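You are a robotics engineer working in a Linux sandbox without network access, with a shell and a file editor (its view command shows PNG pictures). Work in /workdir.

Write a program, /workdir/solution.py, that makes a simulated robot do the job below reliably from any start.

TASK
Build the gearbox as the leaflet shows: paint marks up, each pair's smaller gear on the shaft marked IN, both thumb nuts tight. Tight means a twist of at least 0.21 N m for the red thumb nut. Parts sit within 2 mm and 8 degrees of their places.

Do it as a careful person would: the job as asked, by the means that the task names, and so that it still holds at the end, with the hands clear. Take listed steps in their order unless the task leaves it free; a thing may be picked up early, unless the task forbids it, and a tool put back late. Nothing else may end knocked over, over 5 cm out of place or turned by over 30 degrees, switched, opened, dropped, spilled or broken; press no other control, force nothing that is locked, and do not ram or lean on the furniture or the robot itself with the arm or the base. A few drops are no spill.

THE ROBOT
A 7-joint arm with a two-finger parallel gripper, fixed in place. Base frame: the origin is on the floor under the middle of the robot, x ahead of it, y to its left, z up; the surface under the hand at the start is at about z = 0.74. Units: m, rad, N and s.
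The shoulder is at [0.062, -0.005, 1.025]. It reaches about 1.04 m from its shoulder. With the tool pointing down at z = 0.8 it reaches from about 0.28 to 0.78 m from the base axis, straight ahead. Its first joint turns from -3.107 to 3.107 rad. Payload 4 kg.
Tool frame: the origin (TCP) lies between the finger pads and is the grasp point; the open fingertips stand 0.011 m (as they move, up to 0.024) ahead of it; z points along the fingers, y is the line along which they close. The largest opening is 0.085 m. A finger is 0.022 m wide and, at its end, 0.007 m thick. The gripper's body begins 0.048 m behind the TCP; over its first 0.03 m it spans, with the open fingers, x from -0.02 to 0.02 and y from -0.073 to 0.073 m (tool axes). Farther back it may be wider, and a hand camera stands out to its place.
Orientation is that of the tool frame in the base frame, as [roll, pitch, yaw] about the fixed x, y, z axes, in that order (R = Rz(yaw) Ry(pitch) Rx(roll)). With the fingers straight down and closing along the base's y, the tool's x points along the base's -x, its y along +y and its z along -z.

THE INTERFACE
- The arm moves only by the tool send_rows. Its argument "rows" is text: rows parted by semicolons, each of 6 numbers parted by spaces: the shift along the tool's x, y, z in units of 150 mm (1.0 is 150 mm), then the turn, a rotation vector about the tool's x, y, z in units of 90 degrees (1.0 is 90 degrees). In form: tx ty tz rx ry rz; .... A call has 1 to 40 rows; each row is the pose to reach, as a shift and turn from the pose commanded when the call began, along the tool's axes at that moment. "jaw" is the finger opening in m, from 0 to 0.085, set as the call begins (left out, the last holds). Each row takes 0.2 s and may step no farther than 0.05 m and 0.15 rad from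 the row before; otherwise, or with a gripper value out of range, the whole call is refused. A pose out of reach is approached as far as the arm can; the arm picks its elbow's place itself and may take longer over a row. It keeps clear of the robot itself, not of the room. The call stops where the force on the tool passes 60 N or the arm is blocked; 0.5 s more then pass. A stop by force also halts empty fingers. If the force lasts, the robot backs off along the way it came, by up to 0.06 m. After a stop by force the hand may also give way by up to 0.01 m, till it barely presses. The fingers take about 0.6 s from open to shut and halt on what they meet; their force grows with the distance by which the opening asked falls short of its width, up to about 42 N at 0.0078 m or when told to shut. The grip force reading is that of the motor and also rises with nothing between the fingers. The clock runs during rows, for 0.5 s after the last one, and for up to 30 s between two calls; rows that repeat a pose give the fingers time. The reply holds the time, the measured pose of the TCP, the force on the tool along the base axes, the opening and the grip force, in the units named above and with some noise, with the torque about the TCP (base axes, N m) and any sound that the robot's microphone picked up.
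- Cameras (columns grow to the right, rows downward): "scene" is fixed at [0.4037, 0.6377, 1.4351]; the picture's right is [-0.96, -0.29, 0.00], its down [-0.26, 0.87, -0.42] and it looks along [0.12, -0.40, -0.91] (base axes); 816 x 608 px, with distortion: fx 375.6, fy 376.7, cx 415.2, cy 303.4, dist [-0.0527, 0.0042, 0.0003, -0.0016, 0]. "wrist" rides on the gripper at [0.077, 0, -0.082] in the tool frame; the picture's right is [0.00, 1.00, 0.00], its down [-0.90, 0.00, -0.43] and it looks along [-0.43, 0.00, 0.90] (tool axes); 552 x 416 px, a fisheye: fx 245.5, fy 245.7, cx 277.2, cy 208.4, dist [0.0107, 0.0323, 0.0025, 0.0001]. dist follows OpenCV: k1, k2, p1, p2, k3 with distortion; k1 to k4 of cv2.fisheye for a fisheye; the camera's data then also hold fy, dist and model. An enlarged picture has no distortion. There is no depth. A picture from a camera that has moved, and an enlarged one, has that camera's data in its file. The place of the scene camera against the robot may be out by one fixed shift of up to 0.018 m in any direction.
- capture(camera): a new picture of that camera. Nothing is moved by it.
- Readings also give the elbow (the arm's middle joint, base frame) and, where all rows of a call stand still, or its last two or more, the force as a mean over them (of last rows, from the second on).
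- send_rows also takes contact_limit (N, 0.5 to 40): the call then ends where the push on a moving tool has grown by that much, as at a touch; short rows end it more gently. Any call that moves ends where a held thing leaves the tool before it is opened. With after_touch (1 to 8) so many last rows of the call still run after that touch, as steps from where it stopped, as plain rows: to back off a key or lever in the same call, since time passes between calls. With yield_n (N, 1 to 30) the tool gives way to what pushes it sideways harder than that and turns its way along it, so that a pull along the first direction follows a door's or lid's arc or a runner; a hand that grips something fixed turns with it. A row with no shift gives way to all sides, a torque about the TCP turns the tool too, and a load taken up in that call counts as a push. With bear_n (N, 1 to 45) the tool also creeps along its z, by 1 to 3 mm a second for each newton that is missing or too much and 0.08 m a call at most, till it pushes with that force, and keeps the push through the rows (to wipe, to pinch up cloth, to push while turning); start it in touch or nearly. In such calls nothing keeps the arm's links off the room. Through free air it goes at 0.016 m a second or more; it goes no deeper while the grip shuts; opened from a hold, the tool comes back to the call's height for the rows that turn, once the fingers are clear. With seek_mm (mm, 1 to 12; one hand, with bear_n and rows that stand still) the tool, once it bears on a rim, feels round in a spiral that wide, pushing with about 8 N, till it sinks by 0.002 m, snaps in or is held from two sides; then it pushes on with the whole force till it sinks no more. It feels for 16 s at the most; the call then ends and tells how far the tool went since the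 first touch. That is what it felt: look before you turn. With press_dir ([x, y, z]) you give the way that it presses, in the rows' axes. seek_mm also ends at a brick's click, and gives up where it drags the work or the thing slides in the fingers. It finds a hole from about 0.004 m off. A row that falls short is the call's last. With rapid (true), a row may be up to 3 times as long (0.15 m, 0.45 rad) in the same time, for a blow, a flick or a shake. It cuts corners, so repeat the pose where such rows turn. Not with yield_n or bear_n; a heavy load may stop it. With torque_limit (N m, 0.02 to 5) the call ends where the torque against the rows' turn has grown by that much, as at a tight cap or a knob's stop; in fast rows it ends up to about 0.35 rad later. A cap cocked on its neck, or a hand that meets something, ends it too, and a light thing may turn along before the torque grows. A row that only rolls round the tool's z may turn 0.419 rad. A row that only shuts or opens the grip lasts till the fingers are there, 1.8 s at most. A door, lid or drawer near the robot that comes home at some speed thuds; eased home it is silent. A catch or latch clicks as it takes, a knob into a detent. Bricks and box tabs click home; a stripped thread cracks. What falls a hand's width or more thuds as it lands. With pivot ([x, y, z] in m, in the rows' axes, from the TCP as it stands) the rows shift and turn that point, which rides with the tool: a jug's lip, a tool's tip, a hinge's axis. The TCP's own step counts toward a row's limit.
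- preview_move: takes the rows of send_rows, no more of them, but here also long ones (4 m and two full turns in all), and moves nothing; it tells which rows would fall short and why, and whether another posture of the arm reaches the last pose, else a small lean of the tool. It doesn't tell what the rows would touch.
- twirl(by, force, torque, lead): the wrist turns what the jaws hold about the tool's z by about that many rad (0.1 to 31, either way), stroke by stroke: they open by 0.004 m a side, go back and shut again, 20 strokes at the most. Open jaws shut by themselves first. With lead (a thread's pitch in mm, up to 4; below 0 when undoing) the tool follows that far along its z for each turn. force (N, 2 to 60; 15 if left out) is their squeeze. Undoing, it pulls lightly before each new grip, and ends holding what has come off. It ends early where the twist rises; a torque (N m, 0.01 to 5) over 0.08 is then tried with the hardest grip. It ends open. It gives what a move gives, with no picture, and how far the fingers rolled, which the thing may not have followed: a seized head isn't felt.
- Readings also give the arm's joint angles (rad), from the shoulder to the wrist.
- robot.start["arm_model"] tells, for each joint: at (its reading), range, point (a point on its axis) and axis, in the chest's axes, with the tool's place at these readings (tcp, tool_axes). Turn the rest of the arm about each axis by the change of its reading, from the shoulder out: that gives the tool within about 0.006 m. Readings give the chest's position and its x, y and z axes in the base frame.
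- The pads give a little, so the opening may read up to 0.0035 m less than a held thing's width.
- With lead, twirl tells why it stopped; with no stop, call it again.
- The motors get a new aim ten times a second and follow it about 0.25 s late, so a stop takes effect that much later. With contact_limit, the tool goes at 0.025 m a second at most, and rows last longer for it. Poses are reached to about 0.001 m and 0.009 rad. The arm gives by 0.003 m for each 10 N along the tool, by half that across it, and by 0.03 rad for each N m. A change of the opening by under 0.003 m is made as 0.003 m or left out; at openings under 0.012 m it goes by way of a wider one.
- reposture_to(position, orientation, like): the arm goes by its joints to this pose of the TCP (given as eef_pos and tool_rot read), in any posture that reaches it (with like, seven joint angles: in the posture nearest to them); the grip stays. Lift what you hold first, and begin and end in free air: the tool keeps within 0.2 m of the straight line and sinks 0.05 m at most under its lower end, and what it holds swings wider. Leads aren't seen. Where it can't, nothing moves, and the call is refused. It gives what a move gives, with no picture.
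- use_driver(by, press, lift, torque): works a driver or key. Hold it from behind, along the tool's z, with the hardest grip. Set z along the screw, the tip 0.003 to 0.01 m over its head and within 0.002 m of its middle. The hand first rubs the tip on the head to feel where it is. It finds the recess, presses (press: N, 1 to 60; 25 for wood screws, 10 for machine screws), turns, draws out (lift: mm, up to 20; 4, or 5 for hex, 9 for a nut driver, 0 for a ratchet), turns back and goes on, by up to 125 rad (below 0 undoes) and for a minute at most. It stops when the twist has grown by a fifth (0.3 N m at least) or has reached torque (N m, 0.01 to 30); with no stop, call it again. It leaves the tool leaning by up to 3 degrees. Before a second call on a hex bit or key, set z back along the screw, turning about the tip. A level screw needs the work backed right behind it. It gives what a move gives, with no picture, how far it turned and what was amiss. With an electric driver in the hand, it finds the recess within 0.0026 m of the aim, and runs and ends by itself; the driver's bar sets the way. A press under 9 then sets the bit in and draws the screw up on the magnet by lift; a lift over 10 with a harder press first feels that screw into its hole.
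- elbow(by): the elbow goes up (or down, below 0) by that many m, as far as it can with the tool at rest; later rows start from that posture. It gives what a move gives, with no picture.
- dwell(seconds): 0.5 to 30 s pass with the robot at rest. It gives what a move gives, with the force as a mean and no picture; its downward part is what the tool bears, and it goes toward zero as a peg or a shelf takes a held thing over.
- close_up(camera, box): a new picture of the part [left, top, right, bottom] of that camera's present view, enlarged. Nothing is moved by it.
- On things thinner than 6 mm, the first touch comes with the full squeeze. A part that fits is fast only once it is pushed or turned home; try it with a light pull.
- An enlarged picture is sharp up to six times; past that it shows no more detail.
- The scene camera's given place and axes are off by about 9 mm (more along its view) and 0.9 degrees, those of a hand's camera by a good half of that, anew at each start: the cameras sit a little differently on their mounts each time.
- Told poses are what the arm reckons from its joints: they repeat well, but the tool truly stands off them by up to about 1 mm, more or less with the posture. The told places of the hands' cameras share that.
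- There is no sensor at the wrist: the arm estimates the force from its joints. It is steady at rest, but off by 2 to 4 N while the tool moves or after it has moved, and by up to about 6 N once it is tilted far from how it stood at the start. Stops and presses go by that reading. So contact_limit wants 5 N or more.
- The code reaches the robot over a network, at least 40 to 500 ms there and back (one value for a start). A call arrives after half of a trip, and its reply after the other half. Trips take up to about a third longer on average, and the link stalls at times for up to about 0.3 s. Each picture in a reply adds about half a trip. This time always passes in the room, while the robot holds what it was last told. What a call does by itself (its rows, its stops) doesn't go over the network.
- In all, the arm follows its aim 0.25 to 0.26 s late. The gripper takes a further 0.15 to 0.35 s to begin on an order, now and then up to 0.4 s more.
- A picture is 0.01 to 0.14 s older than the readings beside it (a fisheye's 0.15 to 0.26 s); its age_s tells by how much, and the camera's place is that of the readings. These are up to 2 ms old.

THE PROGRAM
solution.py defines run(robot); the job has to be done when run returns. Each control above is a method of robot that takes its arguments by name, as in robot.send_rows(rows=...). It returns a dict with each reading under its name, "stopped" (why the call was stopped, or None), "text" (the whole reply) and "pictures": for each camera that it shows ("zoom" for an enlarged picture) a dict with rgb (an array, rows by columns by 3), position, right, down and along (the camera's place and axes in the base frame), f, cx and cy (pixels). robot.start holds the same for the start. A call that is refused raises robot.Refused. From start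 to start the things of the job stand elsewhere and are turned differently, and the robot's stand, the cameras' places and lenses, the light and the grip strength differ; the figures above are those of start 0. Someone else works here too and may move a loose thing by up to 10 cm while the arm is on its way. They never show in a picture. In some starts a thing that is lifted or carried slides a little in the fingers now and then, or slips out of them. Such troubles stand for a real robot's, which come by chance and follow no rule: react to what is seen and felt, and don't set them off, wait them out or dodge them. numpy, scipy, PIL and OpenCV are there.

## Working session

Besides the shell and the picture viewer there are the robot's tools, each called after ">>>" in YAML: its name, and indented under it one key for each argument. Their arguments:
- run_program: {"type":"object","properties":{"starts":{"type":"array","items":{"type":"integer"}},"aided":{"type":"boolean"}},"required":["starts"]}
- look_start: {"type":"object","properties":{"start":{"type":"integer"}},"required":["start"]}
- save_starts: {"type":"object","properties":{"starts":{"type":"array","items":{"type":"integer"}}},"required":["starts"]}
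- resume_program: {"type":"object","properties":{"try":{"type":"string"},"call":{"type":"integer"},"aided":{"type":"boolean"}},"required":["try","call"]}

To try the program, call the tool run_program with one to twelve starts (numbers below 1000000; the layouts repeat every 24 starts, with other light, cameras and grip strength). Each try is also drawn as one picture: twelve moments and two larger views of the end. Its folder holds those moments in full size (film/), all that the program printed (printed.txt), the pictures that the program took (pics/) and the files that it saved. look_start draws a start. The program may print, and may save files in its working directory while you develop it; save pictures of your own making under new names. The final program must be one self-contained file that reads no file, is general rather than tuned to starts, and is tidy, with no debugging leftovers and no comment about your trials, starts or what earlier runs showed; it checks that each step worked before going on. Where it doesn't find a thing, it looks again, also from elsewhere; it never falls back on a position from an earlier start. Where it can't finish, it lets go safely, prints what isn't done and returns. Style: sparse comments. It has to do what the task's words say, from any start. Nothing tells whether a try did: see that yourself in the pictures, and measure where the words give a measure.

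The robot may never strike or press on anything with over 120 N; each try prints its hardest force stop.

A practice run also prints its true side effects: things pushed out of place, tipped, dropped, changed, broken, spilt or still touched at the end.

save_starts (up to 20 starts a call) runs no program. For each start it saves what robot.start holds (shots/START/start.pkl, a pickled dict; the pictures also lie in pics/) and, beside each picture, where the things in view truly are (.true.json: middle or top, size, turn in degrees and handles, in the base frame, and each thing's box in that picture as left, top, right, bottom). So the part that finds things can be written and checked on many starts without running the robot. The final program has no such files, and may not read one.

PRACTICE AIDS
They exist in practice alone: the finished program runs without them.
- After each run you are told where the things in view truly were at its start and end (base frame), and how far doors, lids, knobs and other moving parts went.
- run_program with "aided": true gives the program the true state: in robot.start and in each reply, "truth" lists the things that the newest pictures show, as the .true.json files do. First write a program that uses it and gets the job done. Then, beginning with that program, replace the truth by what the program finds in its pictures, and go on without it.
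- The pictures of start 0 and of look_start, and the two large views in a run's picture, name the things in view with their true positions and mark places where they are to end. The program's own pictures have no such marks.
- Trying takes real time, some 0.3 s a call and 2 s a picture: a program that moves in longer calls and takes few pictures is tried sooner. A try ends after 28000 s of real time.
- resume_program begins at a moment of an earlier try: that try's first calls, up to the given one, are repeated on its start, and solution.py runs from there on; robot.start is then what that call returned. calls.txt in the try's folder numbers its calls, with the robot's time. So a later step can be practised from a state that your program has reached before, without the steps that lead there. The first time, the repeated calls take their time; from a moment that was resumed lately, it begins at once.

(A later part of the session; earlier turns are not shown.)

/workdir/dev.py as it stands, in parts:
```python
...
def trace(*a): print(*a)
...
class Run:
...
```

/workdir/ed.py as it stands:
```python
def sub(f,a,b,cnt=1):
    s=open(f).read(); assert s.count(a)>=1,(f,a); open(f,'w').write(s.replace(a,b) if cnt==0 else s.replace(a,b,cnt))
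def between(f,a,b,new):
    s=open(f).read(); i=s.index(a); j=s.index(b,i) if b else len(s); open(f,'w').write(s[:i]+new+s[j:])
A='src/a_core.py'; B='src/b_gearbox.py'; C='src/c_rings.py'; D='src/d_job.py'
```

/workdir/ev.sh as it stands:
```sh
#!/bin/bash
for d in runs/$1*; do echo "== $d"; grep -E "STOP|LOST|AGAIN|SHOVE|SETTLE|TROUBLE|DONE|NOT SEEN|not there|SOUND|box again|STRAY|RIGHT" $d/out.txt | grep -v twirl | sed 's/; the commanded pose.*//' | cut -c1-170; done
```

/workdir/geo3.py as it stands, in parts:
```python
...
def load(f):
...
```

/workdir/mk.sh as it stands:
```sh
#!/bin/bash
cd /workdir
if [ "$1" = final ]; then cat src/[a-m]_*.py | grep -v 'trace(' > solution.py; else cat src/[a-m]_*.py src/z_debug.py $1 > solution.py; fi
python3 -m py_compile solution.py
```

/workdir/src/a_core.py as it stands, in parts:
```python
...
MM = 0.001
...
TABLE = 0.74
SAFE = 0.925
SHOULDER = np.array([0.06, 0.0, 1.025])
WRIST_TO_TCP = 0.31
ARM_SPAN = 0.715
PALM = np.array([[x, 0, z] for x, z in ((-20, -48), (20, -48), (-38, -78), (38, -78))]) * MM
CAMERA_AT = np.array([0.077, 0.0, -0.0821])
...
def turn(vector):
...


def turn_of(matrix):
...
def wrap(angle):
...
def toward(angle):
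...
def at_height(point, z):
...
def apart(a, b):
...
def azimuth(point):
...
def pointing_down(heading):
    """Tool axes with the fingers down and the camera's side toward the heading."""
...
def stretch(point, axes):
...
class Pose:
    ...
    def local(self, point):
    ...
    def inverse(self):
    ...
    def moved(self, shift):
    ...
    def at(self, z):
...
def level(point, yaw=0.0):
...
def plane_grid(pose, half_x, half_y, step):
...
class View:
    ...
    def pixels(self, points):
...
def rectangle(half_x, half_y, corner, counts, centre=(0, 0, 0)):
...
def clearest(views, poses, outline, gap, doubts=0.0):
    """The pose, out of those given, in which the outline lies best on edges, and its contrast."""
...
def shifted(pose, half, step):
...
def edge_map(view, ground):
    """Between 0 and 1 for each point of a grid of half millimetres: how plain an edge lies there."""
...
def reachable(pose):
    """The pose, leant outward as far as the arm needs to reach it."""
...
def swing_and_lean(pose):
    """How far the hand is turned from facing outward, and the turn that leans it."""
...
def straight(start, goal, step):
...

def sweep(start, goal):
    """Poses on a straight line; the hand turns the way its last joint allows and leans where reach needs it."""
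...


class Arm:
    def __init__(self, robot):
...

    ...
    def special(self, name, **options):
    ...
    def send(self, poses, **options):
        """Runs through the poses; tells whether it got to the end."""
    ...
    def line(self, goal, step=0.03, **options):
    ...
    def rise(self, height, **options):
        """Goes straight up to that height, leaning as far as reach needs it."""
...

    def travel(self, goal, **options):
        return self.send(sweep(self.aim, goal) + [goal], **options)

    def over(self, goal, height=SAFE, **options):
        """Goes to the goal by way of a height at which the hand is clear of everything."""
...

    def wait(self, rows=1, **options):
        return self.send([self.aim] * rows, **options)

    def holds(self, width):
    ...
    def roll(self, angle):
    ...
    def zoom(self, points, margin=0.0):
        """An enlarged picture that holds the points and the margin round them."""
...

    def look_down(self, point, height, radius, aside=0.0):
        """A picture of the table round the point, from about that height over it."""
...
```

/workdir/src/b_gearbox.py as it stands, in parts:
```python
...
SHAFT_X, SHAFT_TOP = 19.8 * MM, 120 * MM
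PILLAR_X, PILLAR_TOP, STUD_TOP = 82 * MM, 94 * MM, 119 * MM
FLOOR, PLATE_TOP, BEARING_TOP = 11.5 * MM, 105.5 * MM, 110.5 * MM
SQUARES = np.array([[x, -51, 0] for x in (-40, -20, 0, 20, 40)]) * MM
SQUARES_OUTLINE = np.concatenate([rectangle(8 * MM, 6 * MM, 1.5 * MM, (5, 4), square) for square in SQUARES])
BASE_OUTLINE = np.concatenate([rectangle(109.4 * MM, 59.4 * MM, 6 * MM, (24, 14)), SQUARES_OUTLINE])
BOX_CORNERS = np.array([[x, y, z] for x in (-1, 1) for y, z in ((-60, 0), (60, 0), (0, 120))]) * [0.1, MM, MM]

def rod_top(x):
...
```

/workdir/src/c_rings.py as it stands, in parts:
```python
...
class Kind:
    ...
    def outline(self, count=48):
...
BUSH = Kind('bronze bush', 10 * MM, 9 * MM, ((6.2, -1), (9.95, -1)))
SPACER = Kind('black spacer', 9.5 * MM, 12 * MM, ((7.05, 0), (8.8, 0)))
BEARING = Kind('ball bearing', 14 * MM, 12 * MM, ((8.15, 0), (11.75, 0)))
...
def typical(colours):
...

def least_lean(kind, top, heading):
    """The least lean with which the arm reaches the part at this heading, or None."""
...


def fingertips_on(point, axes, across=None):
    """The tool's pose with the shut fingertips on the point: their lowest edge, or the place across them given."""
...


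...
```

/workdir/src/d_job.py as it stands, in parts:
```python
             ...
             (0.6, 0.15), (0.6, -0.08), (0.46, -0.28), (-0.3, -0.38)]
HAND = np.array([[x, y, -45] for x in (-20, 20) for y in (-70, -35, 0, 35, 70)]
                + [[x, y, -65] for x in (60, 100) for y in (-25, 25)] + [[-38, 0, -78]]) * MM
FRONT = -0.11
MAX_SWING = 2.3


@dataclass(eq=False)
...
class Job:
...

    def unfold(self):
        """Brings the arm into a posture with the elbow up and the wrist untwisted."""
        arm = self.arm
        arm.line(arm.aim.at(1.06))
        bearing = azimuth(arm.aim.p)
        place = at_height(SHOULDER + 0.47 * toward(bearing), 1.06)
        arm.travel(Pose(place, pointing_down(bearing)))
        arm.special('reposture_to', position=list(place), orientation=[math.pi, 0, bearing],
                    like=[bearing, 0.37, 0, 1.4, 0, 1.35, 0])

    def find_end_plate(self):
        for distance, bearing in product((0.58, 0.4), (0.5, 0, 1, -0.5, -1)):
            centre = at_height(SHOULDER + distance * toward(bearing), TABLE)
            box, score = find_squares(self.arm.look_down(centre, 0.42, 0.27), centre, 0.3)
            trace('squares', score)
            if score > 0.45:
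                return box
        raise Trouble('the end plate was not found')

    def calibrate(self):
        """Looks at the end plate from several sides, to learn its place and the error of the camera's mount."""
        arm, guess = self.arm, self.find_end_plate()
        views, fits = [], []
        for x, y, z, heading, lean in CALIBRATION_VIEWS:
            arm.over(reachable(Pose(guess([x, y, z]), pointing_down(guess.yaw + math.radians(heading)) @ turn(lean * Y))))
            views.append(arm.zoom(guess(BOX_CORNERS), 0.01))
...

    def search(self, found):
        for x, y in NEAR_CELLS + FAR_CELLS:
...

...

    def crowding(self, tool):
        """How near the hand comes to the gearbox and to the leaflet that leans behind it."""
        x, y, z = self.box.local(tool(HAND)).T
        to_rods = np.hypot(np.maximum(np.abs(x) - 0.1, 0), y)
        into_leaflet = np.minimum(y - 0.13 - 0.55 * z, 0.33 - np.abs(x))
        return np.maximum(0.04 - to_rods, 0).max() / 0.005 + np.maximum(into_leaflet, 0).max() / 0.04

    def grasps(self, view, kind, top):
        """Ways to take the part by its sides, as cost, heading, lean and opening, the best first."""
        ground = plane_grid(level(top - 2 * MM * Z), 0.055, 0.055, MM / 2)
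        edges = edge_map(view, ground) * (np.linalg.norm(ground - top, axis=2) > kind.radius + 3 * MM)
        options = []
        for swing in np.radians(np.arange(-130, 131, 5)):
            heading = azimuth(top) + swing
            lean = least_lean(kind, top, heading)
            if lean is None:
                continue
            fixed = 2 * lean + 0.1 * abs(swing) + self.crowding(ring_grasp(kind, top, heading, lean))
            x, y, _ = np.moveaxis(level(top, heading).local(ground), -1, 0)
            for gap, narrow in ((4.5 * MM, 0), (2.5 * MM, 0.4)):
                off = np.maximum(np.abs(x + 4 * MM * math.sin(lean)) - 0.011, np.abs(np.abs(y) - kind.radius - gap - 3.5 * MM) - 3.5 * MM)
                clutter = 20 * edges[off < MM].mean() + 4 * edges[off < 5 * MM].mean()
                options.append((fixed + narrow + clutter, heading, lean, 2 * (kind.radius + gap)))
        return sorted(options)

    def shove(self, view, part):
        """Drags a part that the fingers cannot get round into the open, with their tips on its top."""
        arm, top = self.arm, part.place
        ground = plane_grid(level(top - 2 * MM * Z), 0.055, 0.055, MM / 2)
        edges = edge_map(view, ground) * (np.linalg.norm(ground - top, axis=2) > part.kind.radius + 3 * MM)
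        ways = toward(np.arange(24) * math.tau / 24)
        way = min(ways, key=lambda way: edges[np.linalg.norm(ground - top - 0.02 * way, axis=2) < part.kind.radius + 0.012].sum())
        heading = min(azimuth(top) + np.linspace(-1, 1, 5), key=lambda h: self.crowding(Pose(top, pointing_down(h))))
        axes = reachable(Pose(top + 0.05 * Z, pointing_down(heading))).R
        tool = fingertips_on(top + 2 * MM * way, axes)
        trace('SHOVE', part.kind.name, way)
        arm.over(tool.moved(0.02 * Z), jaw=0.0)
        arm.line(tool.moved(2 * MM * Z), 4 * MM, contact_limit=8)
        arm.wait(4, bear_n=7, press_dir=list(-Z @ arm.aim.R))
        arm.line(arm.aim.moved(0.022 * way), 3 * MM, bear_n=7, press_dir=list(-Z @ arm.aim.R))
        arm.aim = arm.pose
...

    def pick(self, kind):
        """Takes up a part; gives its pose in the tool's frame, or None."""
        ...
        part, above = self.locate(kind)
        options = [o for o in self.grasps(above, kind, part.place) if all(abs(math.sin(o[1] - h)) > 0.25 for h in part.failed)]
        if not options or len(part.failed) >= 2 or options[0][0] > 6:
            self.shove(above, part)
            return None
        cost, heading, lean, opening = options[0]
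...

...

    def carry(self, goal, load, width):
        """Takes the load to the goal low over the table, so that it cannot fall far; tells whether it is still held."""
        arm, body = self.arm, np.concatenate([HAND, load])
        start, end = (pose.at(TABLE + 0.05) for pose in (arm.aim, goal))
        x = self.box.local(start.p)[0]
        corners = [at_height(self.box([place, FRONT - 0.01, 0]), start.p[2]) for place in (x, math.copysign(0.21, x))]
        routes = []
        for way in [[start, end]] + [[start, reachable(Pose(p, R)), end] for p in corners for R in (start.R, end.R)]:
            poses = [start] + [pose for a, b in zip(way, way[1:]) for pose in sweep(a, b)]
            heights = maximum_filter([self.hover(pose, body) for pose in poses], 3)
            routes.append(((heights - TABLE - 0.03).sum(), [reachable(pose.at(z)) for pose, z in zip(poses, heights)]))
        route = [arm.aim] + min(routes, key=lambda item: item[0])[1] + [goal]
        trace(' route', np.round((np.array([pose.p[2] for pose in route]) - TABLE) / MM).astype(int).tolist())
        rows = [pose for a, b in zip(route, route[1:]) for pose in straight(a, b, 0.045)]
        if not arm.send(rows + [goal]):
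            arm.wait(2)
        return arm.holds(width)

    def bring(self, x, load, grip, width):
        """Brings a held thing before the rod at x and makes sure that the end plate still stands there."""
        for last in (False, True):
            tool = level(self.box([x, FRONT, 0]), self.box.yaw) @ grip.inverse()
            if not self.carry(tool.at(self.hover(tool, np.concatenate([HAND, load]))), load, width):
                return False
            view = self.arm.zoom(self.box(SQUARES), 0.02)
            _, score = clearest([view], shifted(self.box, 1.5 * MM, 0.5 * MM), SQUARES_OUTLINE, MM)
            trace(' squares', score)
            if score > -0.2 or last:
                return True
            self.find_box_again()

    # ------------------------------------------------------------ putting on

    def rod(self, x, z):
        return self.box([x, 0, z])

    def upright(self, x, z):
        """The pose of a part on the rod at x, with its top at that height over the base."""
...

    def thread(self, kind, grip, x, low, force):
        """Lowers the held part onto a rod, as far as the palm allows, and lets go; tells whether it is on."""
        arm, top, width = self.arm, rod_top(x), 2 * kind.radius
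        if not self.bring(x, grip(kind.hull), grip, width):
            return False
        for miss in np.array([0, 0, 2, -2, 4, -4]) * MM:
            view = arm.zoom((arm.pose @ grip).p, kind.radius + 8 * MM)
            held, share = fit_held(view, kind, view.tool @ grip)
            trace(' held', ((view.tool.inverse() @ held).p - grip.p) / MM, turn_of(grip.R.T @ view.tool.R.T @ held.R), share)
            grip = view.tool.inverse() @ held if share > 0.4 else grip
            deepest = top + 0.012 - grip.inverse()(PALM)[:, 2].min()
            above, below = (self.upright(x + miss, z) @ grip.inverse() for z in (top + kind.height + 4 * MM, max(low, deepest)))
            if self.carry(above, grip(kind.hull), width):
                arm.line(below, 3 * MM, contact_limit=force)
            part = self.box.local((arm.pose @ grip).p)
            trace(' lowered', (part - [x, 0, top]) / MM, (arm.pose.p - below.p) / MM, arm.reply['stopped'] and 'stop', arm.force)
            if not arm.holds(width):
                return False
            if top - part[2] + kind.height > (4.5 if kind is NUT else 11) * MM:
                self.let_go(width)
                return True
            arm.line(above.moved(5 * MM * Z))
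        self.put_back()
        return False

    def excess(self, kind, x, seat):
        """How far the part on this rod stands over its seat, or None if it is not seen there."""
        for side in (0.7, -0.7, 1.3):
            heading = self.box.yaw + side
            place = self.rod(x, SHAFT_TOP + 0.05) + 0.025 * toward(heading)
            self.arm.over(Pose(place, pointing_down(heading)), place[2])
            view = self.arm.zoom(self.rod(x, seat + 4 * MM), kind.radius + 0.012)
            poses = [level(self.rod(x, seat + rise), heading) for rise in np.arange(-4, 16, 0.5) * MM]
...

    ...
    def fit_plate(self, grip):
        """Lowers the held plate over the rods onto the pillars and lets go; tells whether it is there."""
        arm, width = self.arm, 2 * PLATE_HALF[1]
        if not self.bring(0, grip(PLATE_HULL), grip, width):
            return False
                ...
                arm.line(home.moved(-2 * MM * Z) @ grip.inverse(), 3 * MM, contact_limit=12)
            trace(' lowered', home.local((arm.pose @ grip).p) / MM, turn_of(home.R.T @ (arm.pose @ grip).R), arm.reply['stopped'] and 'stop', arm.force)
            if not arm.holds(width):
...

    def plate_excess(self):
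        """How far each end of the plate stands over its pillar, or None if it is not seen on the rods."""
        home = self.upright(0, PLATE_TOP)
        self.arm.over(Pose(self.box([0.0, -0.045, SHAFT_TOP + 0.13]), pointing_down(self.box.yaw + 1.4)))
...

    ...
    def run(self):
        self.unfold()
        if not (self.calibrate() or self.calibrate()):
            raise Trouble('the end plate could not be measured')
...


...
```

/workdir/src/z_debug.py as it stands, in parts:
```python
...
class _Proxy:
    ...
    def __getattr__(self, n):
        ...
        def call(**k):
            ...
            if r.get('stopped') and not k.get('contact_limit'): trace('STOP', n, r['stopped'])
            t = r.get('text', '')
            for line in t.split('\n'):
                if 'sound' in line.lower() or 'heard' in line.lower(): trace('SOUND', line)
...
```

View /workdir/tmp/m.png

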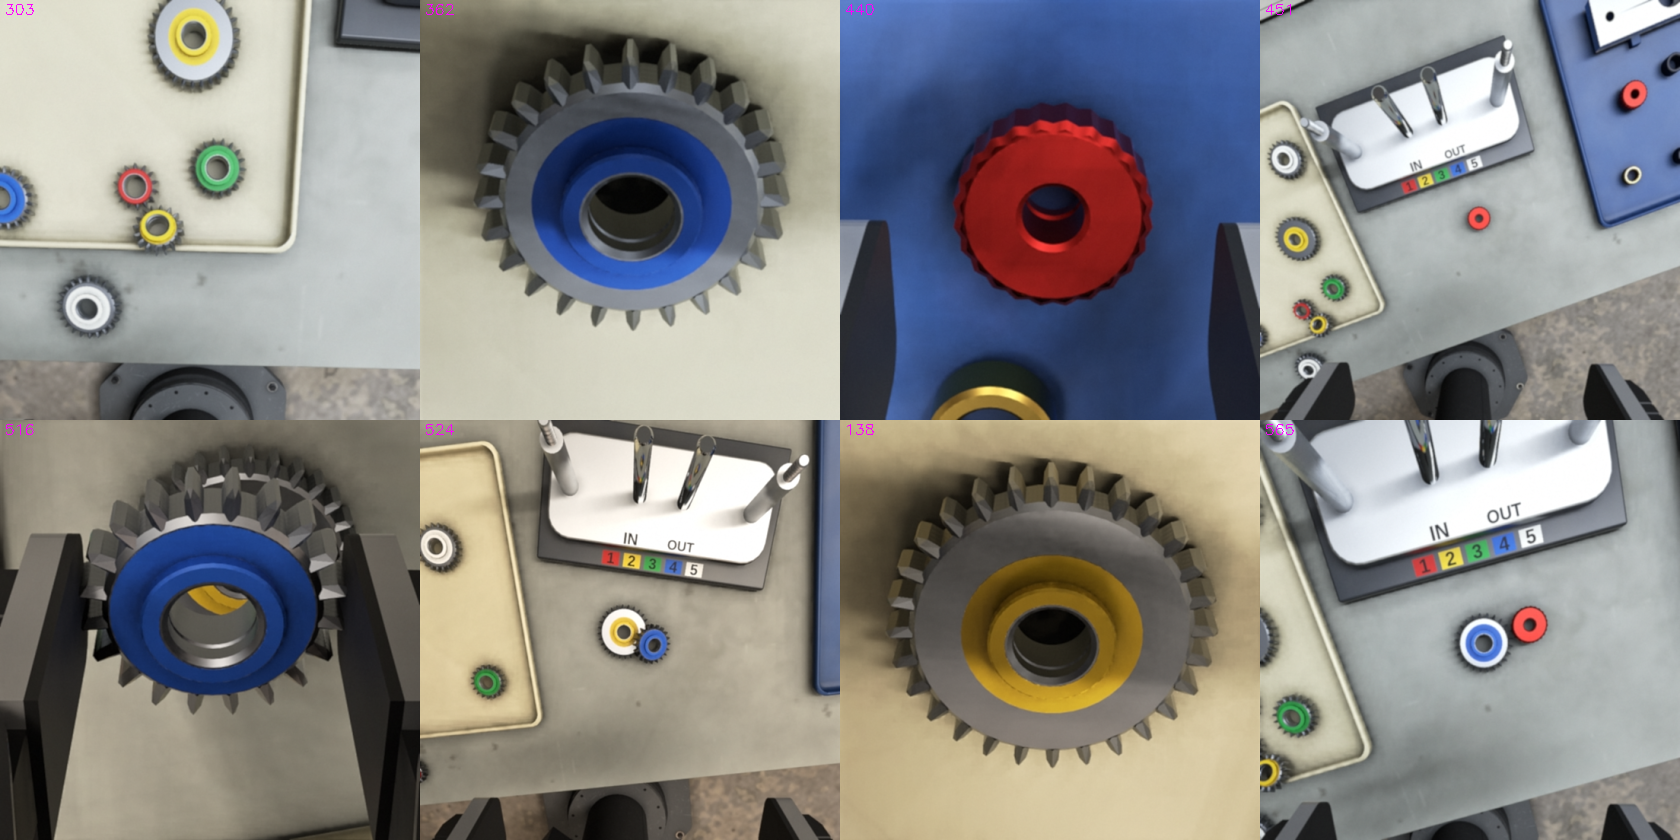

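```bash
cd /workdir; python3 - <<'E'
from ed import *
between(A,"def sweep(start, goal):","class Arm:",'''def sweep(start, goal, by=(), step=0.035):
    """Poses on the way by these points; the hand turns as its last joint allows and leans where reach needs it."""
    swing, lean = zip(swing_and_lean(start), swing_and_lean(goal))
    corners = np.array([start.p, *by, goal.p])
    gone = np.r_[0, np.cumsum(np.linalg.norm(np.diff(corners, axis=0), axis=1))]
    for count in range(max(1, math.ceil(gone[-1] / step)), 400):
        poses = [start]
        for t in np.arange(1, count) / count:
            p = np.array([np.interp(t * gone[-1], gone, values) for values in corners.T])
            heading = azimuth(p) + swing[0] + (swing[1] - swing[0]) * t
            poses.append(reachable(Pose(p, turn(lean[0] + (lean[1] - lean[0]) * t) @ pointing_down(heading))))
        poses.append(goal)
        if all(np.linalg.norm(a.R - b.R) < 0.14 * math.sqrt(2) for a, b in zip(poses, poses[1:])):
            break
    return poses[1:]


''')
between(A,"    def look_down(",None,'''    def look_down(self, point, height, radius, aside=0.0, back=0.0):
        """A picture of the table round the point, from about that height over it."""
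        pose = vantage(point, height, aside, back)
        self.over(pose, max(SAFE, pose.p[2]))
        return self.zoom(point, radius)
''')
sub(A,"class Arm:",'''def vantage(point, height, aside, back):
    """The tool's pose with the camera over the point, but so far to the left and toward the robot."""
    out = toward(azimuth(point))
    axes = pointing_down(azimuth(point)) @ turn((0.2 + math.atan2(back, height)) * Y)
    place = at_height(point, TABLE + height) - axes @ CAMERA_AT + aside * np.cross(Z, out) - back * out
    while stretch(place, axes) > ARM_SPAN:
        place = place - 0.01 * out
        axes = axes @ turn(0.03 * Y)
    return Pose(place, axes)


class Arm:''')
sub(D,"for y in (-70, -35, 0, 35, 70)]","for y in (-68, -34, 0, 34, 68)]")
sub(D,"FRONT = -0.11\n","")
between(D,"    def carry(self, goal, load, width):","    # ------------------------------------------------------------ putting on",'''    def carry(self, goal, load, width):
        """Takes the load to the goal, low and in front of the gearbox so that it cannot fall far; tells whether it is still held."""
        arm, body = self.arm, np.concatenate([HAND, load])
        start, end = (pose.at(TABLE + 0.05) for pose in (arm.aim, goal))
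        x = self.box.local(goal.p)[0]
        side = np.sign(self.box.local(start.p)[0] - x)
        gates = [(x + 0.06 * side, -0.09), (x, -0.1)]
        corners = [(0.16 * side, -0.09), (0.2 * side, -0.12)]
        routes = []
        for way in [[]] + [[gate] for gate in gates] + [[corner, gate] for corner in corners for gate in gates]:
            poses = [start] + sweep(start, end, [at_height(self.box([*place, 0]), start.p[2]) for place in way], 0.044)
            poses = [reachable(pose.at(z)) for pose, z in zip(poses, maximum_filter([self.hover(pose, body) for pose in poses], 3))]
            poses = [arm.aim] + poses + [goal]
            rows = [pose for a, b in zip(poses, poses[1:]) for pose in straight(a, b, 0.048)]
            places = self.box.local(np.array([pose(load.mean(0)) for pose in rows]))
            routes.append((np.sum(1 + 10 * places[:, 2] + 3 * (np.abs(places[:, :2]) < [0.11, 0.055]).all(1)), rows))
        rows = min(routes, key=lambda route: route[0])[1]
        trace(' route', np.round((np.array([pose.p[2] for pose in rows]) - TABLE) / MM).astype(int).tolist())
        if not arm.send(rows):
            arm.wait(2)
        return arm.holds(width)

    def facing(self, grip):
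        """Of the two ways along the end plate, the one to which the hand turns the sooner."""
        now = swing_and_lean(self.arm.aim)[0]

        def trouble(yaw):
            tool = level(self.rod(0, SHAFT_TOP + 0.03), yaw) @ grip.inverse()
            swing = swing_and_lean(tool)[0]
            return abs(swing - now) + 10 * (abs(swing) > MAX_SWING or stretch(tool.p, tool.R) > ARM_SPAN - 0.01)

        return min((self.box.yaw, self.box.yaw + math.pi), key=trouble)

''')
between(D,"    def upright(self, x, z):","    def excess(",'''    def thread(self, kind, grip, x, low, force):
        """Lowers the held part onto a rod, as far as the palm allows, and lets go; tells whether it went on."""
        arm, top, width, yaw = self.arm, rod_top(x), 2 * kind.radius, self.facing(grip)
        for attempt, miss in enumerate(np.array([0, 0, 2, -2, 4, -4]) * MM):
            deepest = top + 0.012 - grip.inverse()(PALM)[:, 2].min()
            above, below = (level(self.rod(x + miss, z), yaw) @ grip.inverse() for z in (top + kind.height + 4 * MM, max(low, deepest)))
            if attempt:
                arm.line(above)
            elif not self.carry(above, grip(kind.hull), width):
                return False
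            arm.line(below, 3 * MM, contact_limit=force)
            part = self.box.local((arm.pose @ grip).p)
            trace(' lowered', (part - [x, 0, top]) / MM, (arm.pose.p - below.p) / MM, arm.reply['stopped'] and 'stop', arm.force)
            if not arm.holds(width):
                return False
            if top - part[2] + kind.height > (4.5 if kind is NUT else 11) * MM:
                self.let_go(width)
                return True
            arm.line(above.moved(4 * MM * Z))
            if attempt == 1:
                self.find_box_again()
                arm.over(level(self.rod(x, top + kind.height + 8 * MM), yaw) @ grip.inverse())
            if not arm.holds(width):
                return False
            view = arm.zoom((arm.pose @ grip).p, kind.radius + 8 * MM)
            held, share = fit_held(view, kind, view.tool @ grip)
            trace(' HELD', ((view.tool.inverse() @ held).p - grip.p) / MM, turn_of(grip.R.T @ view.tool.R.T @ held.R), share)
            grip = view.tool.inverse() @ held if share > 0.4 else grip
        self.put_back()
        return False

''')
between(D,"        arm, width = self.arm, 2 * PLATE_HALF[1]\n        if not self.bring","            trace(' lowered', home.local",'''        arm, width, yaw = self.arm, 2 * PLATE_HALF[1], self.facing(grip)
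        for attempt, miss in enumerate(np.array([0, 0, 0, 1.5, -1.5]) * MM):
            if attempt == 2:
                self.find_box_again()
            grip = self.plate_in_hand(grip) if attempt else grip
            home = level(self.rod(miss, PLATE_TOP), yaw)
            above = home.moved((SHAFT_TOP - PILLAR_TOP + 4 * MM) * Z) @ grip.inverse()
            if attempt:
                arm.over(above, above.p[2] + 5 * MM)
            elif not self.carry(above, grip(PLATE_HULL), width):
                return False
            arm.line(home.moved(-2 * MM * Z) @ grip.inverse(), 3 * MM, contact_limit=12)
''')
sub(D,"home = self.upright(0, PLATE_TOP)","home = level(self.rod(0, PLATE_TOP), self.box.yaw)")
sub(D,"fixed = 2 * lean + 0.1 * abs(swing) +","fixed = 2 * lean + 0.05 * abs(swing) + 0.15 * math.sin(heading - self.box.yaw) ** 2 +")
between(B,"SQUARES_OUTLINE = ","BOX_CORNERS",'''BASE_OUTLINE = np.concatenate([rectangle(109.4 * MM, 59.4 * MM, 6 * MM, (24, 14))]
                              + [rectangle(8 * MM, 6 * MM, 1.5 * MM, (5, 4), square) for square in SQUARES])
''')
E
cat > d6.py <<'E'
from dev import *
K={k.name:k for k in GEARS+[BUSH,SPACER,BEARING,NUT]}
order=[(BUSH,BUSH)]+PAIRS+[(SPACER,SPACER)]
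seats={};z=FLOOR
for i,(a,b) in enumerate(order):
    z+=a.height; seats[a]=seats[b]=(z,i)
seats[BEARING]=(BEARING_TOP,7); seats[NUT]=(PLATE_TOP+NUT.height,8)
def test(view,box,kind,x,seat):
    heading=math.atan2(*(view.eye.p-box([x,0,0]))[1::-1])
    poses=[level(box([x,0,seat+rise]),heading) for rise in np.arange(-4,16,.5)*MM]
    o=kind.outline(); o=o[o[:,1,0]>-.6]
    pose,score=clearest([view],[p for q in poses for p in shifted(q,.4*MM,.4*MM)],o,.4*MM)
    lo,hi={BUSH:(7,9),SPACER:(7,9.2),BEARING:(9,11),NUT:(6.2,11.2)}.get(kind,(8,9.2))
    c=band(view,pose,lo,hi); c=typical(np.roll(c,12,1)[:,:24])
    return round((box.local(pose.p)[2]-seat)/MM,1),round(float(score),2),c.astype(int).tolist(),paint_of(c)
import collections
R=collections.defaultdict(list)
for d in ('018_start25','018_start28','018_start30','017_start5','017_start2'):
    r=Run(d)
    for l in r.lines:
        m=re.match(r'\[(\d+)\]  seat ([a-z ]+) \[(.*)',l)
        if not m: continue
        k=K[m[2]]; v=r.view(int(m[1]))
        xs=(-PILLAR_X,PILLAR_X) if k is NUT else (-SHAFT_X,SHAFT_X)
        x=min(xs,key=lambda x:np.linalg.norm(v.pixels(r.box([x,0,seats[k][0]+.004]))-np.array(v.image.shape[1::-1])/2))
        R[k.name,'+'].append(test(v,r.box,k,x,seats[k][0]))
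        if seats[k][1]<6:
            n=order[seats[k][1]+1][int(x>0)]
            R[n.name,'-'].append(test(v,r.box,n,x,seats[n][0]))
for k in sorted(R):
    V=R[k]; print(k,len(V),'score',min(v[1] for v in V),max(v[1] for v in V),[(v[2],v[3][0]) for v in V[::max(1,len(V)//4)]][:5] if 'gear' not in k[0] or 'white' in k[0] else [v[3] for v in V])
E
python3 d6.py
```

```text
('ball bearing', '+') 6 score 0.88 0.93 [([21, 20, 20], 'w'), ([23, 22, 22], 'w'), ([19, 20, 22], 'w'), ([25, 27, 28], 'w'), ([20, 20, 19], 'w')]
('black spacer', '+') 8 score 0.3 0.68 [([125, 125, 121], 'w'), ([116, 115, 111], 'w'), ([24, 25, 28], 'w'), ([20, 21, 21], 'w')]
('black spacer', '-') 11 score 0.06 0.41 [([130, 127, 118], 'w'), ([134, 137, 139], 'w'), ([152, 145, 132], 'w'), ([61, 61, 82], 'w'), ([136, 132, 123], 'w')]
('bronze bush', '+') 11 score 0.73 0.83 [([127, 96, 37], 'y'), ([147, 112, 46], 'y'), ([150, 119, 53], 'y'), ([132, 95, 36], 'y'), ([142, 108, 44], 'y')]
('large blue gear', '+') 5 score 0.86 0.88 ['blue', 'blue', 'blue', 'blue', 'blue']
('large blue gear', '-') 5 score 0.35 0.37 ['green', 'green', 'green', 'green', 'green']
('large green gear', '+') 5 score 0.79 0.88 ['green', 'green', 'green', 'green', 'green']
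('large green gear', '-') 5 score 0.38 0.44 ['yellow', 'yellow', 'yellow', 'yellow', 'yellow']
('large red gear', '+') 5 score 0.84 0.87 ['red', 'red', 'red', 'red', 'red']
('large red gear', '-') 5 score 0.26 0.32 ['yellow', 'yellow', 'yellow', 'yellow', 'yellow']
('large yellow gear', '+') 5 score 0.85 0.88 ['yellow', 'yellow', 'yellow', 'yellow', 'yellow']
('large yellow gear', '-') 5 score 0.34 0.39 ['red', 'red', 'red', 'red', 'red']
('small blue gear', '+') 5 score 0.76 0.88 ['blue', 'blue', 'blue', 'blue', 'blue']
('small blue gear', '-') 5 score 0.4 0.46 ['green', 'green', 'green', 'green', 'green']
('small green gear', '+') 5 score 0.73 0.83 ['green', 'green', 'green', 'green', 'green']
('small green gear', '-') 5 score 0.42 0.48 ['yellow', 'yellow', 'yellow', 'yellow', 'yellow']
('small red gear', '+') 5 score 0.88 0.95 ['red', 'red', 'red', 'red', 'red']
('small red gear', '-') 6 score 0.3 0.36 ['yellow', 'yellow', 'yellow', 'yellow', 'yellow', 'yellow']
('small yellow gear', '+') 5 score 0.83 0.87 ['yellow', 'yellow', 'yellow', 'yellow', 'yellow']
('small yellow gear', '-') 5 score 0.44 0.5 ['red', 'red', 'red', 'red', 'red']
('thumb nut', '+') 34 score 0.55 0.68 [([59, 7, 5], 'r'), ([84, 12, 9], 'r'), ([95, 16, 13], 'r'), ([69, 9, 6], 'r'), ([83, 11, 8], 'r')]
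('white gear', '+') 11 score 0.41 0.82 [([189, 184, 175], 'w'), ([202, 206, 208], 'w'), ([194, 186, 171], 'w'), ([28, 48, 73], 'b'), ([195, 193, 181], 'w')]
('white gear', '-') 10 score 0.38 0.47 [([25, 53, 103], 'b'), ([33, 61, 117], 'b'), ([33, 53, 99], 'b'), ([26, 53, 95], 'b'), ([31, 62, 117], 'b')]
```

```bash
cd /workdir; python3 - <<'E'
from ed import *
between(D,"    def crowding(self, tool):","    def pick(self, kind):",'''    def crowding(self, tool):
        """How near the hand comes to the table, to the gearbox and to the leaflet that leans behind it."""
        x, y, z = self.box.local(tool(HAND)).T
        to_rods = np.linalg.norm([np.maximum(np.abs(x) - 0.09, 0), y, np.maximum(z - SHAFT_TOP, 0)], axis=0)
        into_leaflet = np.minimum(y - 0.13 - 0.55 * z, 0.33 - np.abs(x))
        return (max(0.04 - to_rods.min(), 0) / 0.008) ** 2 + max(into_leaflet.max(), 0) / 0.04 + max(0.006 - z.min(), 0) / 0.002

    def grasps(self, view, kind, top, leans):
        """Ways to take the part by its sides, as cost, heading, lean and opening, the best first."""
        ground, edges = clutter(view, kind, top)
        options = []
        for swing in np.radians(np.arange(-130, 131, 5)):
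            heading = azimuth(top) + swing
            costs = [(2 * lean + self.crowding(tool), lean) for lean in leans for tool in [ring_grasp(kind, top, heading, lean)]
                     if NEAREST_WRIST < stretch(tool.p + 0.035 * Z, tool.R) < ARM_SPAN]
            if not costs:
                continue
            cost, lean = min(costs)
            cost += 0.05 * abs(swing) + 0.15 * math.sin(heading - self.box.yaw) ** 2 + 2 * lean * max(abs(swing) - 1.2, 0)
            x, y, _ = np.moveaxis(level(top, heading).local(ground), -1, 0)
            for gap, narrow in ((4.5 * MM, 0), (2.5 * MM, 0.4)):
                off = np.maximum(np.abs(x + 4 * MM * math.sin(lean)) - 0.011, np.abs(np.abs(y) - kind.radius - gap - 3.5 * MM) - 3.5 * MM)
                in_the_way = 20 * edges[off < MM].mean() + 4 * edges[off < 5 * MM].mean()
                options.append((cost + narrow + in_the_way, heading, lean, 2 * (kind.radius + gap)))
        return sorted(options)

    def touching(self, point, headings):
        """A pose, with one of these headings, in which the shut fingertips lie on the point."""
        tools = [(lean + 0.1 * abs(wrap(heading - azimuth(point))), fingertips_on(point, pointing_down(heading) @ turn(lean * Y)))
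                 for heading in headings for lean in np.arange(0, 0.9, 0.1)]
        return min(tools, key=lambda item: item[0] + self.crowding(item[1])
                   + 1000 * max(stretch(item[1].p + 0.03 * Z, item[1].R) - ARM_SPAN, 0))[1]

    def shove(self, view, kind, top):
        """Drags a part into the open, off what it leans on or out of a corner, with the fingertips on its top."""
        arm = self.arm
        ground, edges = clutter(view, kind, top.p)
        outward = np.sign(self.box.local(top.p)[1]) * self.box.R[:, 1] * self.on_base(top.p)

        def trouble(way):
            beyond = np.linalg.norm(ground - top.p - 0.022 * way, axis=2) < kind.radius + 0.01
            return 10 * edges[beyond].mean() - 3 * way @ (top.R[:, 2] + outward)

        way = min(toward(np.arange(24) * math.tau / 24), key=trouble)
        tool = self.touching(top.p + 2 * MM * way, azimuth(top.p) + np.linspace(-2, 2, 21))
        trace('SHOVE', kind.name, top.p, way, tool.tilt)
        arm.over(tool.moved(0.025 * Z), jaw=0.0)
        arm.line(tool.moved(-3 * MM * Z), 3 * MM, contact_limit=6)
        press = {'bear_n': 7, 'press_dir': list(-Z @ arm.aim.R)}
        arm.line(arm.aim.moved(0.025 * way), 2 * MM, **press)
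        trace(' shoved', (arm.pose.p - tool.p) / MM, arm.force, arm.reply['stopped'])
        arm.aim = arm.pose
        arm.rise(tool.p[2] + 0.03)

    def turn_over(self, view, kind, top, angle=2.8):
        """Takes a gear that lies paint down with the hand leant far over, rolls the wrist and lets it fall flat."""
        arm = self.arm
        options = self.grasps(view, kind, top, [1.1])
        if not options or options[0][0] > 6:
            return False
        _, heading, lean, opening = options[0]
        tool = ring_grasp(kind, top, heading, lean)
        arm.over(tool.moved(0.035 * Z), jaw=opening)
        if not self.take(tool, 2 * kind.radius):
            return False
        arm.line(tool.moved(0.085 * Z))
        arm.roll(-math.copysign(angle, arm.reply['joint angles'][6]))
        trace(' rolled', arm.reply['joint angles'], arm.reply['stopped'])
        low = arm.aim.at(self.hover(arm.aim, HAND) - 0.01)
        load = (arm.aim @ tool.inverse())(top + kind.hull)
        low = low.at(max(low.p[2], arm.aim.p[2] - load[:, 2].min() + top[2] - kind.height + 3 * MM))
        arm.line(low, 4 * MM, contact_limit=8)
        trace(' low', low.p[2], arm.pose.p[2], arm.reply['stopped'], arm.force)
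        self.let_go(2 * kind.radius)
        arm.line(arm.aim.moved(0.08 * Z))
        arm.roll(-arm.reply['joint angles'][6])
        return True

''')
sub(D,"self.grasps(above, kind, part.place) if","self.grasps(above, kind, part.place, LEANS) if")
sub(D,"            self.shove(above, part)\n","            self.shove(above, kind, level(part.place))\n            part.failed.clear()\n")
sub(D,"MAX_SWING = 2.3\n","MAX_SWING = 2.3\nLEANS = np.arange(0, 0.9, 0.03)\n")
sub(D,"    def search(self, found):",'''    def on_base(self, place):
        return (np.abs(self.box.local(place)[:2]) < [0.11, 0.06]).all()

    def search(self, found):''')
sub(A,"ARM_SPAN = 0.715\n","NEAREST_WRIST, ARM_SPAN = 0.29, 0.715\n")
between(C,"def least_lean(","def fingertips_on(",'''def clutter(view, kind, top):
    """A grid round the part, and how plainly something else stands at each of its points."""
    ground = plane_grid(level(top - 2 * MM * Z), 0.055, 0.055, MM / 2)
    return ground, edge_map(view, ground) * (np.linalg.norm(ground - top, axis=2) > kind.radius + 3 * MM)


''')
E
cat > src/t_fall.py <<'E'

import pickle
def _run(robot):
    job = Job(robot); arm = job.arm
    job.unfold(); job.calibrate(); job.survey()
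    G = {k.name: k for k in GEARS}
    data = []
    def truth(p):
        r = robot.capture(camera='wrist')
        return [(t['name'], t['centre'], t['tilt']) for t in r.get('truth', []) if apart(t['centre'], p) < 0.07]
    for kind, angle in [(G['large yellow gear'], 2.8), (G['small green gear'], 2.8), (WHITE, 2.8), (G['small red gear'], 1.83), (G['small blue gear'], 1.83), (BUSH, 1.83), (SPACER, 1.83), (NUT, 1.83), (BEARING, 1.83)]:
        for _ in range(2):
            part, above = job.locate(kind)
            pose, share = fit_loose([above, arm.look_down(part.place, 0.25, 0.04, 0.1)], kind, part.place)
            ok = job.turn_over(above, kind, pose.p, angle)
            trace('TURN', kind.name, pose.p, share, ok)
            if ok: break
        job.sightings.remove(part)
        arm.look_down(pose.p, 0.3, 0.1)
        trace('truth', truth(pose.p))
    for kind, place in [(G['large green gear'], None), (G['small yellow gear'], job.box([0.0, -0.035, 0.0115])), (G['large blue gear'], job.box([0.04, -0.055, 0.0115])), (BUSH, job.box([-0.05, -0.02, 0.0115])),(SPACER, job.box([0.05, 0.035, 0.0115]))]:
        if place is None: continue
        grip = job.pick(kind) or job.pick(kind)
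        if not grip: continue
        arm.over(level(place + 0.08 * Z, job.box.yaw) @ grip.inverse(), SAFE)
        job.let_go(2 * kind.radius); arm.rise(SAFE)
        arm.look_down(place, 0.3, 0.1)
        trace('truth', truth(place))
E
./mk.sh src/t_fall.py
```

```text
(no output)
```

>>> run_program:
  starts: [0,5]
  aided: true

```text
start 0: the program crashed; ended at 142 s after 110 calls; force stops 0; side effects: none; picture: runs/020_start0/film.png
truly, at the start (base frame, m): gearbox end plate middle [0.544, 0.297, 0.806], turned -50.0 degrees; bronze bush middle [0.597, 0.067, 0.748], turned -45.0 degrees; bronze bush middle [0.706, 0.032, 0.748], turned -135.0 degrees; small red marked gear middle [0.239, 0.319, 0.746], turned 107.0 degrees; large red marked gear middle [0.317, 0.598, 0.75], turned -127.0 degrees; small yellow marked gear middle [0.107, 0.508, 0.746], turned 72.0 degrees; large yellow marked gear middle [0.375, 0.403, 0.75], turned -45.0 degrees; small green marked gear middle [0.325, 0.34, 0.75], turned -45.0 degrees; large green marked gear middle [0.249, 0.522, 0.75], turned 8.0 degrees; small blue marked gear middle [0.273, 0.385, 0.75], turned 123.0 degrees; large blue marked gear middle [0.384, 0.634, 0.746], turned -139.0 degrees; white marked gear middle [0.311, 0.467, 0.75], turned -45.0 degrees; white marked gear middle [0.502, 0.506, 0.746], turned -30.0 degrees; black spacer middle [0.64, 0.025, 0.75], turned -45.0 degrees; black spacer middle [0.782, -0.028, 0.75], turned 149.0 degrees; bearing plate middle [0.776, 0.13, 0.758], turned -44.0 degrees
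truly, at the end (base frame, m): gearbox end plate middle [0.544, 0.297, 0.806], turned -50.0 degrees; bronze bush middle [0.597, 0.067, 0.748], turned -45.0 degrees; bronze bush middle [0.706, 0.032, 0.748], turned -135.0 degrees; small red marked gear middle [0.239, 0.319, 0.746], turned 107.0 degrees; large red marked gear middle [0.317, 0.598, 0.75], turned -127.0 degrees; small yellow marked gear middle [0.107, 0.508, 0.746], turned 72.0 degrees; large yellow marked gear middle [0.367, 0.388, 0.75], turned -145.0 degrees; small green marked gear middle [0.325, 0.34, 0.75], turned -45.0 degrees; large green marked gear middle [0.249, 0.522, 0.75], turned 8.0 degrees; small blue marked gear middle [0.273, 0.385, 0.75], turned 123.0 degrees; large blue marked gear middle [0.384, 0.634, 0.746], turned -139.0 degrees; white marked gear middle [0.311, 0.467, 0.75], turned -45.0 degrees; white marked gear middle [0.502, 0.506, 0.746], turned -30.0 degrees; black spacer middle [0.64, 0.025, 0.75], turned -45.0 degrees; black spacer middle [0.782, -0.028, 0.75], turned 149.0 degrees; bearing plate middle [0.776, 0.13, 0.758], turned -44.0 degrees
Traceback (most recent call last):
  File "solution.py", line 1319, in run
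    _run(_Proxy(robot))
    ~~~~^^^^^^^^^^^^^^^
  File "solution.py", line 1332, in _run
    part, above = job.locate(kind)
                  ~~~~~~~~~~^^^^^^
  File "solution.py", line 826, in locate
    raise Trouble(f'no {kind.name} was found')
<run_path>.Trouble: no small red gear was found

start 5: the program crashed; ended at 150 s after 104 calls; force stops 0; side effects: none; picture: runs/020_start5/film.png
truly, at the start (base frame, m): gearbox end plate middle [0.597, 0.352, 0.806], turned -52.0 degrees; bronze bush middle [0.633, 0.103, 0.748], turned -45.0 degrees; bronze bush middle [0.679, 0.149, 0.748], turned -45.0 degrees; small red marked gear middle [0.262, 0.446, 0.75], turned -10.0 degrees; large red marked gear middle [0.341, 0.624, 0.75], turned -45.0 degrees; small yellow marked gear middle [0.148, 0.461, 0.746], turned 148.0 degrees; large yellow marked gear middle [0.41, 0.439, 0.75], turned -45.0 degrees; small green marked gear middle [0.36, 0.375, 0.75], turned -45.0 degrees; large green marked gear middle [0.246, 0.557, 0.75], turned 84.0 degrees; small blue marked gear middle [0.249, 0.375, 0.746], turned 53.0 degrees; large blue marked gear middle [0.463, 0.631, 0.746], turned 75.0 degrees; white marked gear middle [0.346, 0.502, 0.75], turned -45.0 degrees; white marked gear middle [0.468, 0.497, 0.75], turned -45.0 degrees; black spacer middle [0.675, 0.06, 0.75], turned -45.0 degrees; black spacer middle [0.91, -0.035, 0.746], turned -110.0 degrees; bearing plate middle [0.806, 0.149, 0.758], turned -45.0 degrees
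truly, at the end (base frame, m): gearbox end plate middle [0.597, 0.352, 0.806], turned -52.0 degrees; bronze bush middle [0.679, 0.149, 0.748], turned -45.0 degrees; small red marked gear middle [0.262, 0.446, 0.75], turned -10.0 degrees; large red marked gear middle [0.341, 0.624, 0.75], turned -45.0 degrees; small yellow marked gear middle [0.148, 0.461, 0.746], turned 148.0 degrees; large yellow marked gear middle [0.394, 0.421, 0.75], turned -141.0 degrees; small green marked gear middle [0.36, 0.375, 0.75], turned -45.0 degrees; large green marked gear middle [0.246, 0.557, 0.75], turned 84.0 degrees; small blue marked gear middle [0.249, 0.375, 0.746], turned 53.0 degrees; large blue marked gear middle [0.463, 0.631, 0.746], turned 75.0 degrees; white marked gear middle [0.346, 0.502, 0.75], turned -45.0 degrees; white marked gear middle [0.468, 0.497, 0.75], turned -45.0 degrees; black spacer middle [0.675, 0.06, 0.75], turned -45.0 degrees; bearing plate middle [0.806, 0.149, 0.758], turned -45.0 degrees; cream gear tray middle [0.346, 0.502, 0.747], turned -45.0 degrees; gearbox leaflet middle [0.774, 0.486, 0.873], turned -45.0 degrees
Traceback (most recent call last):
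  File "solution.py", line 1319, in run
    _run(_Proxy(robot))
    ~~~~^^^^^^^^^^^^^^^
  File "solution.py", line 1332, in _run
    part, above = job.locate(kind)
                  ~~~~~~~~~~^^^^^^
  File "solution.py", line 826, in locate
    raise Trouble(f'no {kind.name} was found')
<run_path>.Trouble: no small green gear was found
```

```bash
cd /workdir; for s in 0 5; do cut -c1-200 runs/020_start$s/out.txt | tail -36 | grep -v "seen.*\(bush\|spacer\|nut\|bearing\)"; done
```

```text
[39] seen large red gear [0.3151 0.5974 0.754 ] 0.856 True
[39] seen large blue gear [0.3836 0.6329 0.754 ] 0.8225 True
[39] seen white gear [0.5015 0.5055 0.754 ] 0.6647 True
[39] seen large yellow gear [0.3737 0.4027 0.754 ] 0.8403 True
[39] seen small green gear [0.3237 0.3397 0.754 ] 0.7696 True
[39] seen small red gear [0.2377 0.3187 0.754 ] 0.8783 True
[39] seen small blue gear [0.2717 0.3852 0.754 ] 0.7718 True
[39] seen white gear [0.3097 0.4667 0.754 ] 0.8301 True
[39] plate [0.7749 0.1288 0.764 ] 0.9862
[46]  down [-0.1484  0.7129  0.9162] None [2.5 1.1 5.7]
[47]  shut 0.0524 41.1 [2.  1.2 7.9]
[49]  rolled [-0.108, 0.977, -0.606, 2.196, 1.299, -0.609, 2.883] None
[50]  low 0.8541 0.8544 None [2.3 0.8 0.4]
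[53] TURN large yellow gear [0.3741 0.4024 0.7565] 0.9028 True
[56] truth [('large yellow marked gear', [0.367, 0.388, 0.75], 180)]
[63]  down [-106.7   31.3  154.1] None [1.2 1.5 0.7]
[63] TURN small green gear [0.3246 0.3389 0.7572] 0.9167 False
[70]  down [-116.7   32.   159.5] None [0.6 1.7 0.6]
[70] TURN small green gear [0.3253 0.338  0.7541] 0.9896 False
[73] truth [('large yellow marked gear', [0.367, 0.388, 0.75], 180), ('small green marked gear', [0.325, 0.34, 0.75], 0)]
[80]  down [-88.7  -2.4 159.5] None [-0.9  0.9  0.6]
[80] TURN white gear [0.3106 0.4656 0.7562] 0.7083 False
[87]  down [-113.1   12.2  151.7] None [-0.1  1.7 -0.3]
[87] TURN white gear [0.3073 0.468  0.7599] 0.6562 False
[90] truth [('white marked gear', [0.311, 0.467, 0.75], 0)]
[92] not there small red gear [0.2377 0.3187 0.754 ]
[5] squares 0.6989
[17] mount [-0.0005 -0.0034 -0.0014  0.0089 -0.0016 -0.0095] [0.597  0.3512 0.7529] -51.75 0.002074 0.3627 6
[39] seen small blue gear [0.2485 0.3764 0.754 ] 0.7814 True
[39] seen small yellow gear [0.149  0.4599 0.754 ] 0.9175 False
[39] seen large red gear [0.3404 0.6224 0.754 ] 0.856 False
[39] seen large green gear [0.2454 0.5554 0.754 ] 0.8434 True
[39] seen large blue gear [0.4632 0.6296 0.754 ] 0.8633 True
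[39] seen large yellow gear [0.41   0.4371 0.754 ] 0.8383 True
[39] seen small green gear [0.3595 0.3736 0.754 ] 0.7587 True
[39] seen small red gear [0.261  0.4451 0.754 ] 0.8817 True
[39] seen white gear [0.3455 0.5011 0.754 ] 0.8033 True
[39] seen white gear [0.468  0.4956 0.754 ] 0.6631 True
[39] plate [0.8056 0.148  0.764 ] 0.9736
[46]  down [-0.0382  0.4588  0.0735] None [-0.4 -1.1 -2. ]
[47]  shut 0.052 24.4 [-0.6 -2.3 -1.6]
[49]  rolled [-0.182, 2.143, -2.182, 1.789, 1.545, 1.241, 3.063] None
[50]  low 0.818 0.831 None [-2.5 -1.  -2.5]
[53] TURN large yellow gear [0.4101 0.4383 0.7577] 0.8403 True
[56] truth [('large yellow marked gear', [0.394, 0.421, 0.75], 180)]
[58] not there small green gear [0.3595 0.3736 0.754 ]
```

```bash
cd /workdir; python3 - <<'E'
from ed import *
between(D,"    def unfold(self):","    def find_end_plate(self):","")
sub(D,"        self.unfold()\n","        self.arm.unfold()\n")
between(A,"    def travel(self, goal, **options):","    def wait(self",'''    def unfold(self):
        """Brings the arm into a posture with the elbow up and the wrist untwisted."""
        self.rise(1.06)
        bearing = azimuth(self.aim.p)
        place = at_height(SHOULDER + 0.47 * toward(bearing), 1.06)
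        self.send(sweep(self.aim, Pose(place, pointing_down(bearing))))
        self.special('reposture_to', position=list(place), orientation=[math.pi, 0, bearing],
                     like=[bearing, 0.37, 0, 1.4, 0, 1.35, 0])

    def over(self, goal, height=SAFE, **options):
        """Goes to the goal by way of a height at which the hand is clear of everything."""
        twisted = abs(self.reply['joint angles'][2]) > 1.0
        for _ in range(2):
            if twisted:
                trace('UNFOLD', self.reply['joint angles'])
                self.unfold()
                height = max(height, SAFE)
            corners = [self.aim] + [reachable(pose.at(max(height, pose.p[2]))) for pose in (self.aim, goal)] + [goal]
            done = self.send([pose for a, b in zip(corners, corners[1:]) for pose in sweep(a, b)] + [goal], **options)
            twisted = math.dist(self.pose.p, goal.p) > 0.02 and not self.reply['stopped']
            if not twisted:
                break
        return done

''')
sub(D,"+ [[-38, 0, -78]]) * MM","\n                + [[x, y, z] for x, y in ((-40, 0), (0, -45), (0, 45)) for z in (-78, -150, -230, -310)]) * MM")
sub(D,"for y in (-25, 25)] \n","for y in (-25, 25)]\n")
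sub(D,"        options = self.grasps(view, kind, top, [1.1])\n","        options = [o for o in self.grasps(view, kind, top, [1.1]) if abs(wrap(o[1] - azimuth(top))) > 1.0]\n")
sub(D,"if not options or options[0][0] > 6:\n            return False","if not options or options[0][0] > 8:\n            return False")
sub('src/z_debug.py',"            t = r.get('text', '')\n","""            q = r.get('joint angles')
            if q and (r['elbow'][2] < 1.0 or abs(q[2]) > 0.8 or abs(q[6]) > 2.95): trace('POSTURE', q, r['elbow'][2])
            t = r.get('text', '')
""")
sub('src/t_fall.py',"job.unfold()","arm.unfold()")
sub('src/t_slip.py',"job.unfold()","arm.unfold()")
sub('ev.sh','STRAY|','STRAY|UNFOLD|POSTURE|HELD|')
E
./mk.sh src/t_fall.py
```

```text
(no output)
```

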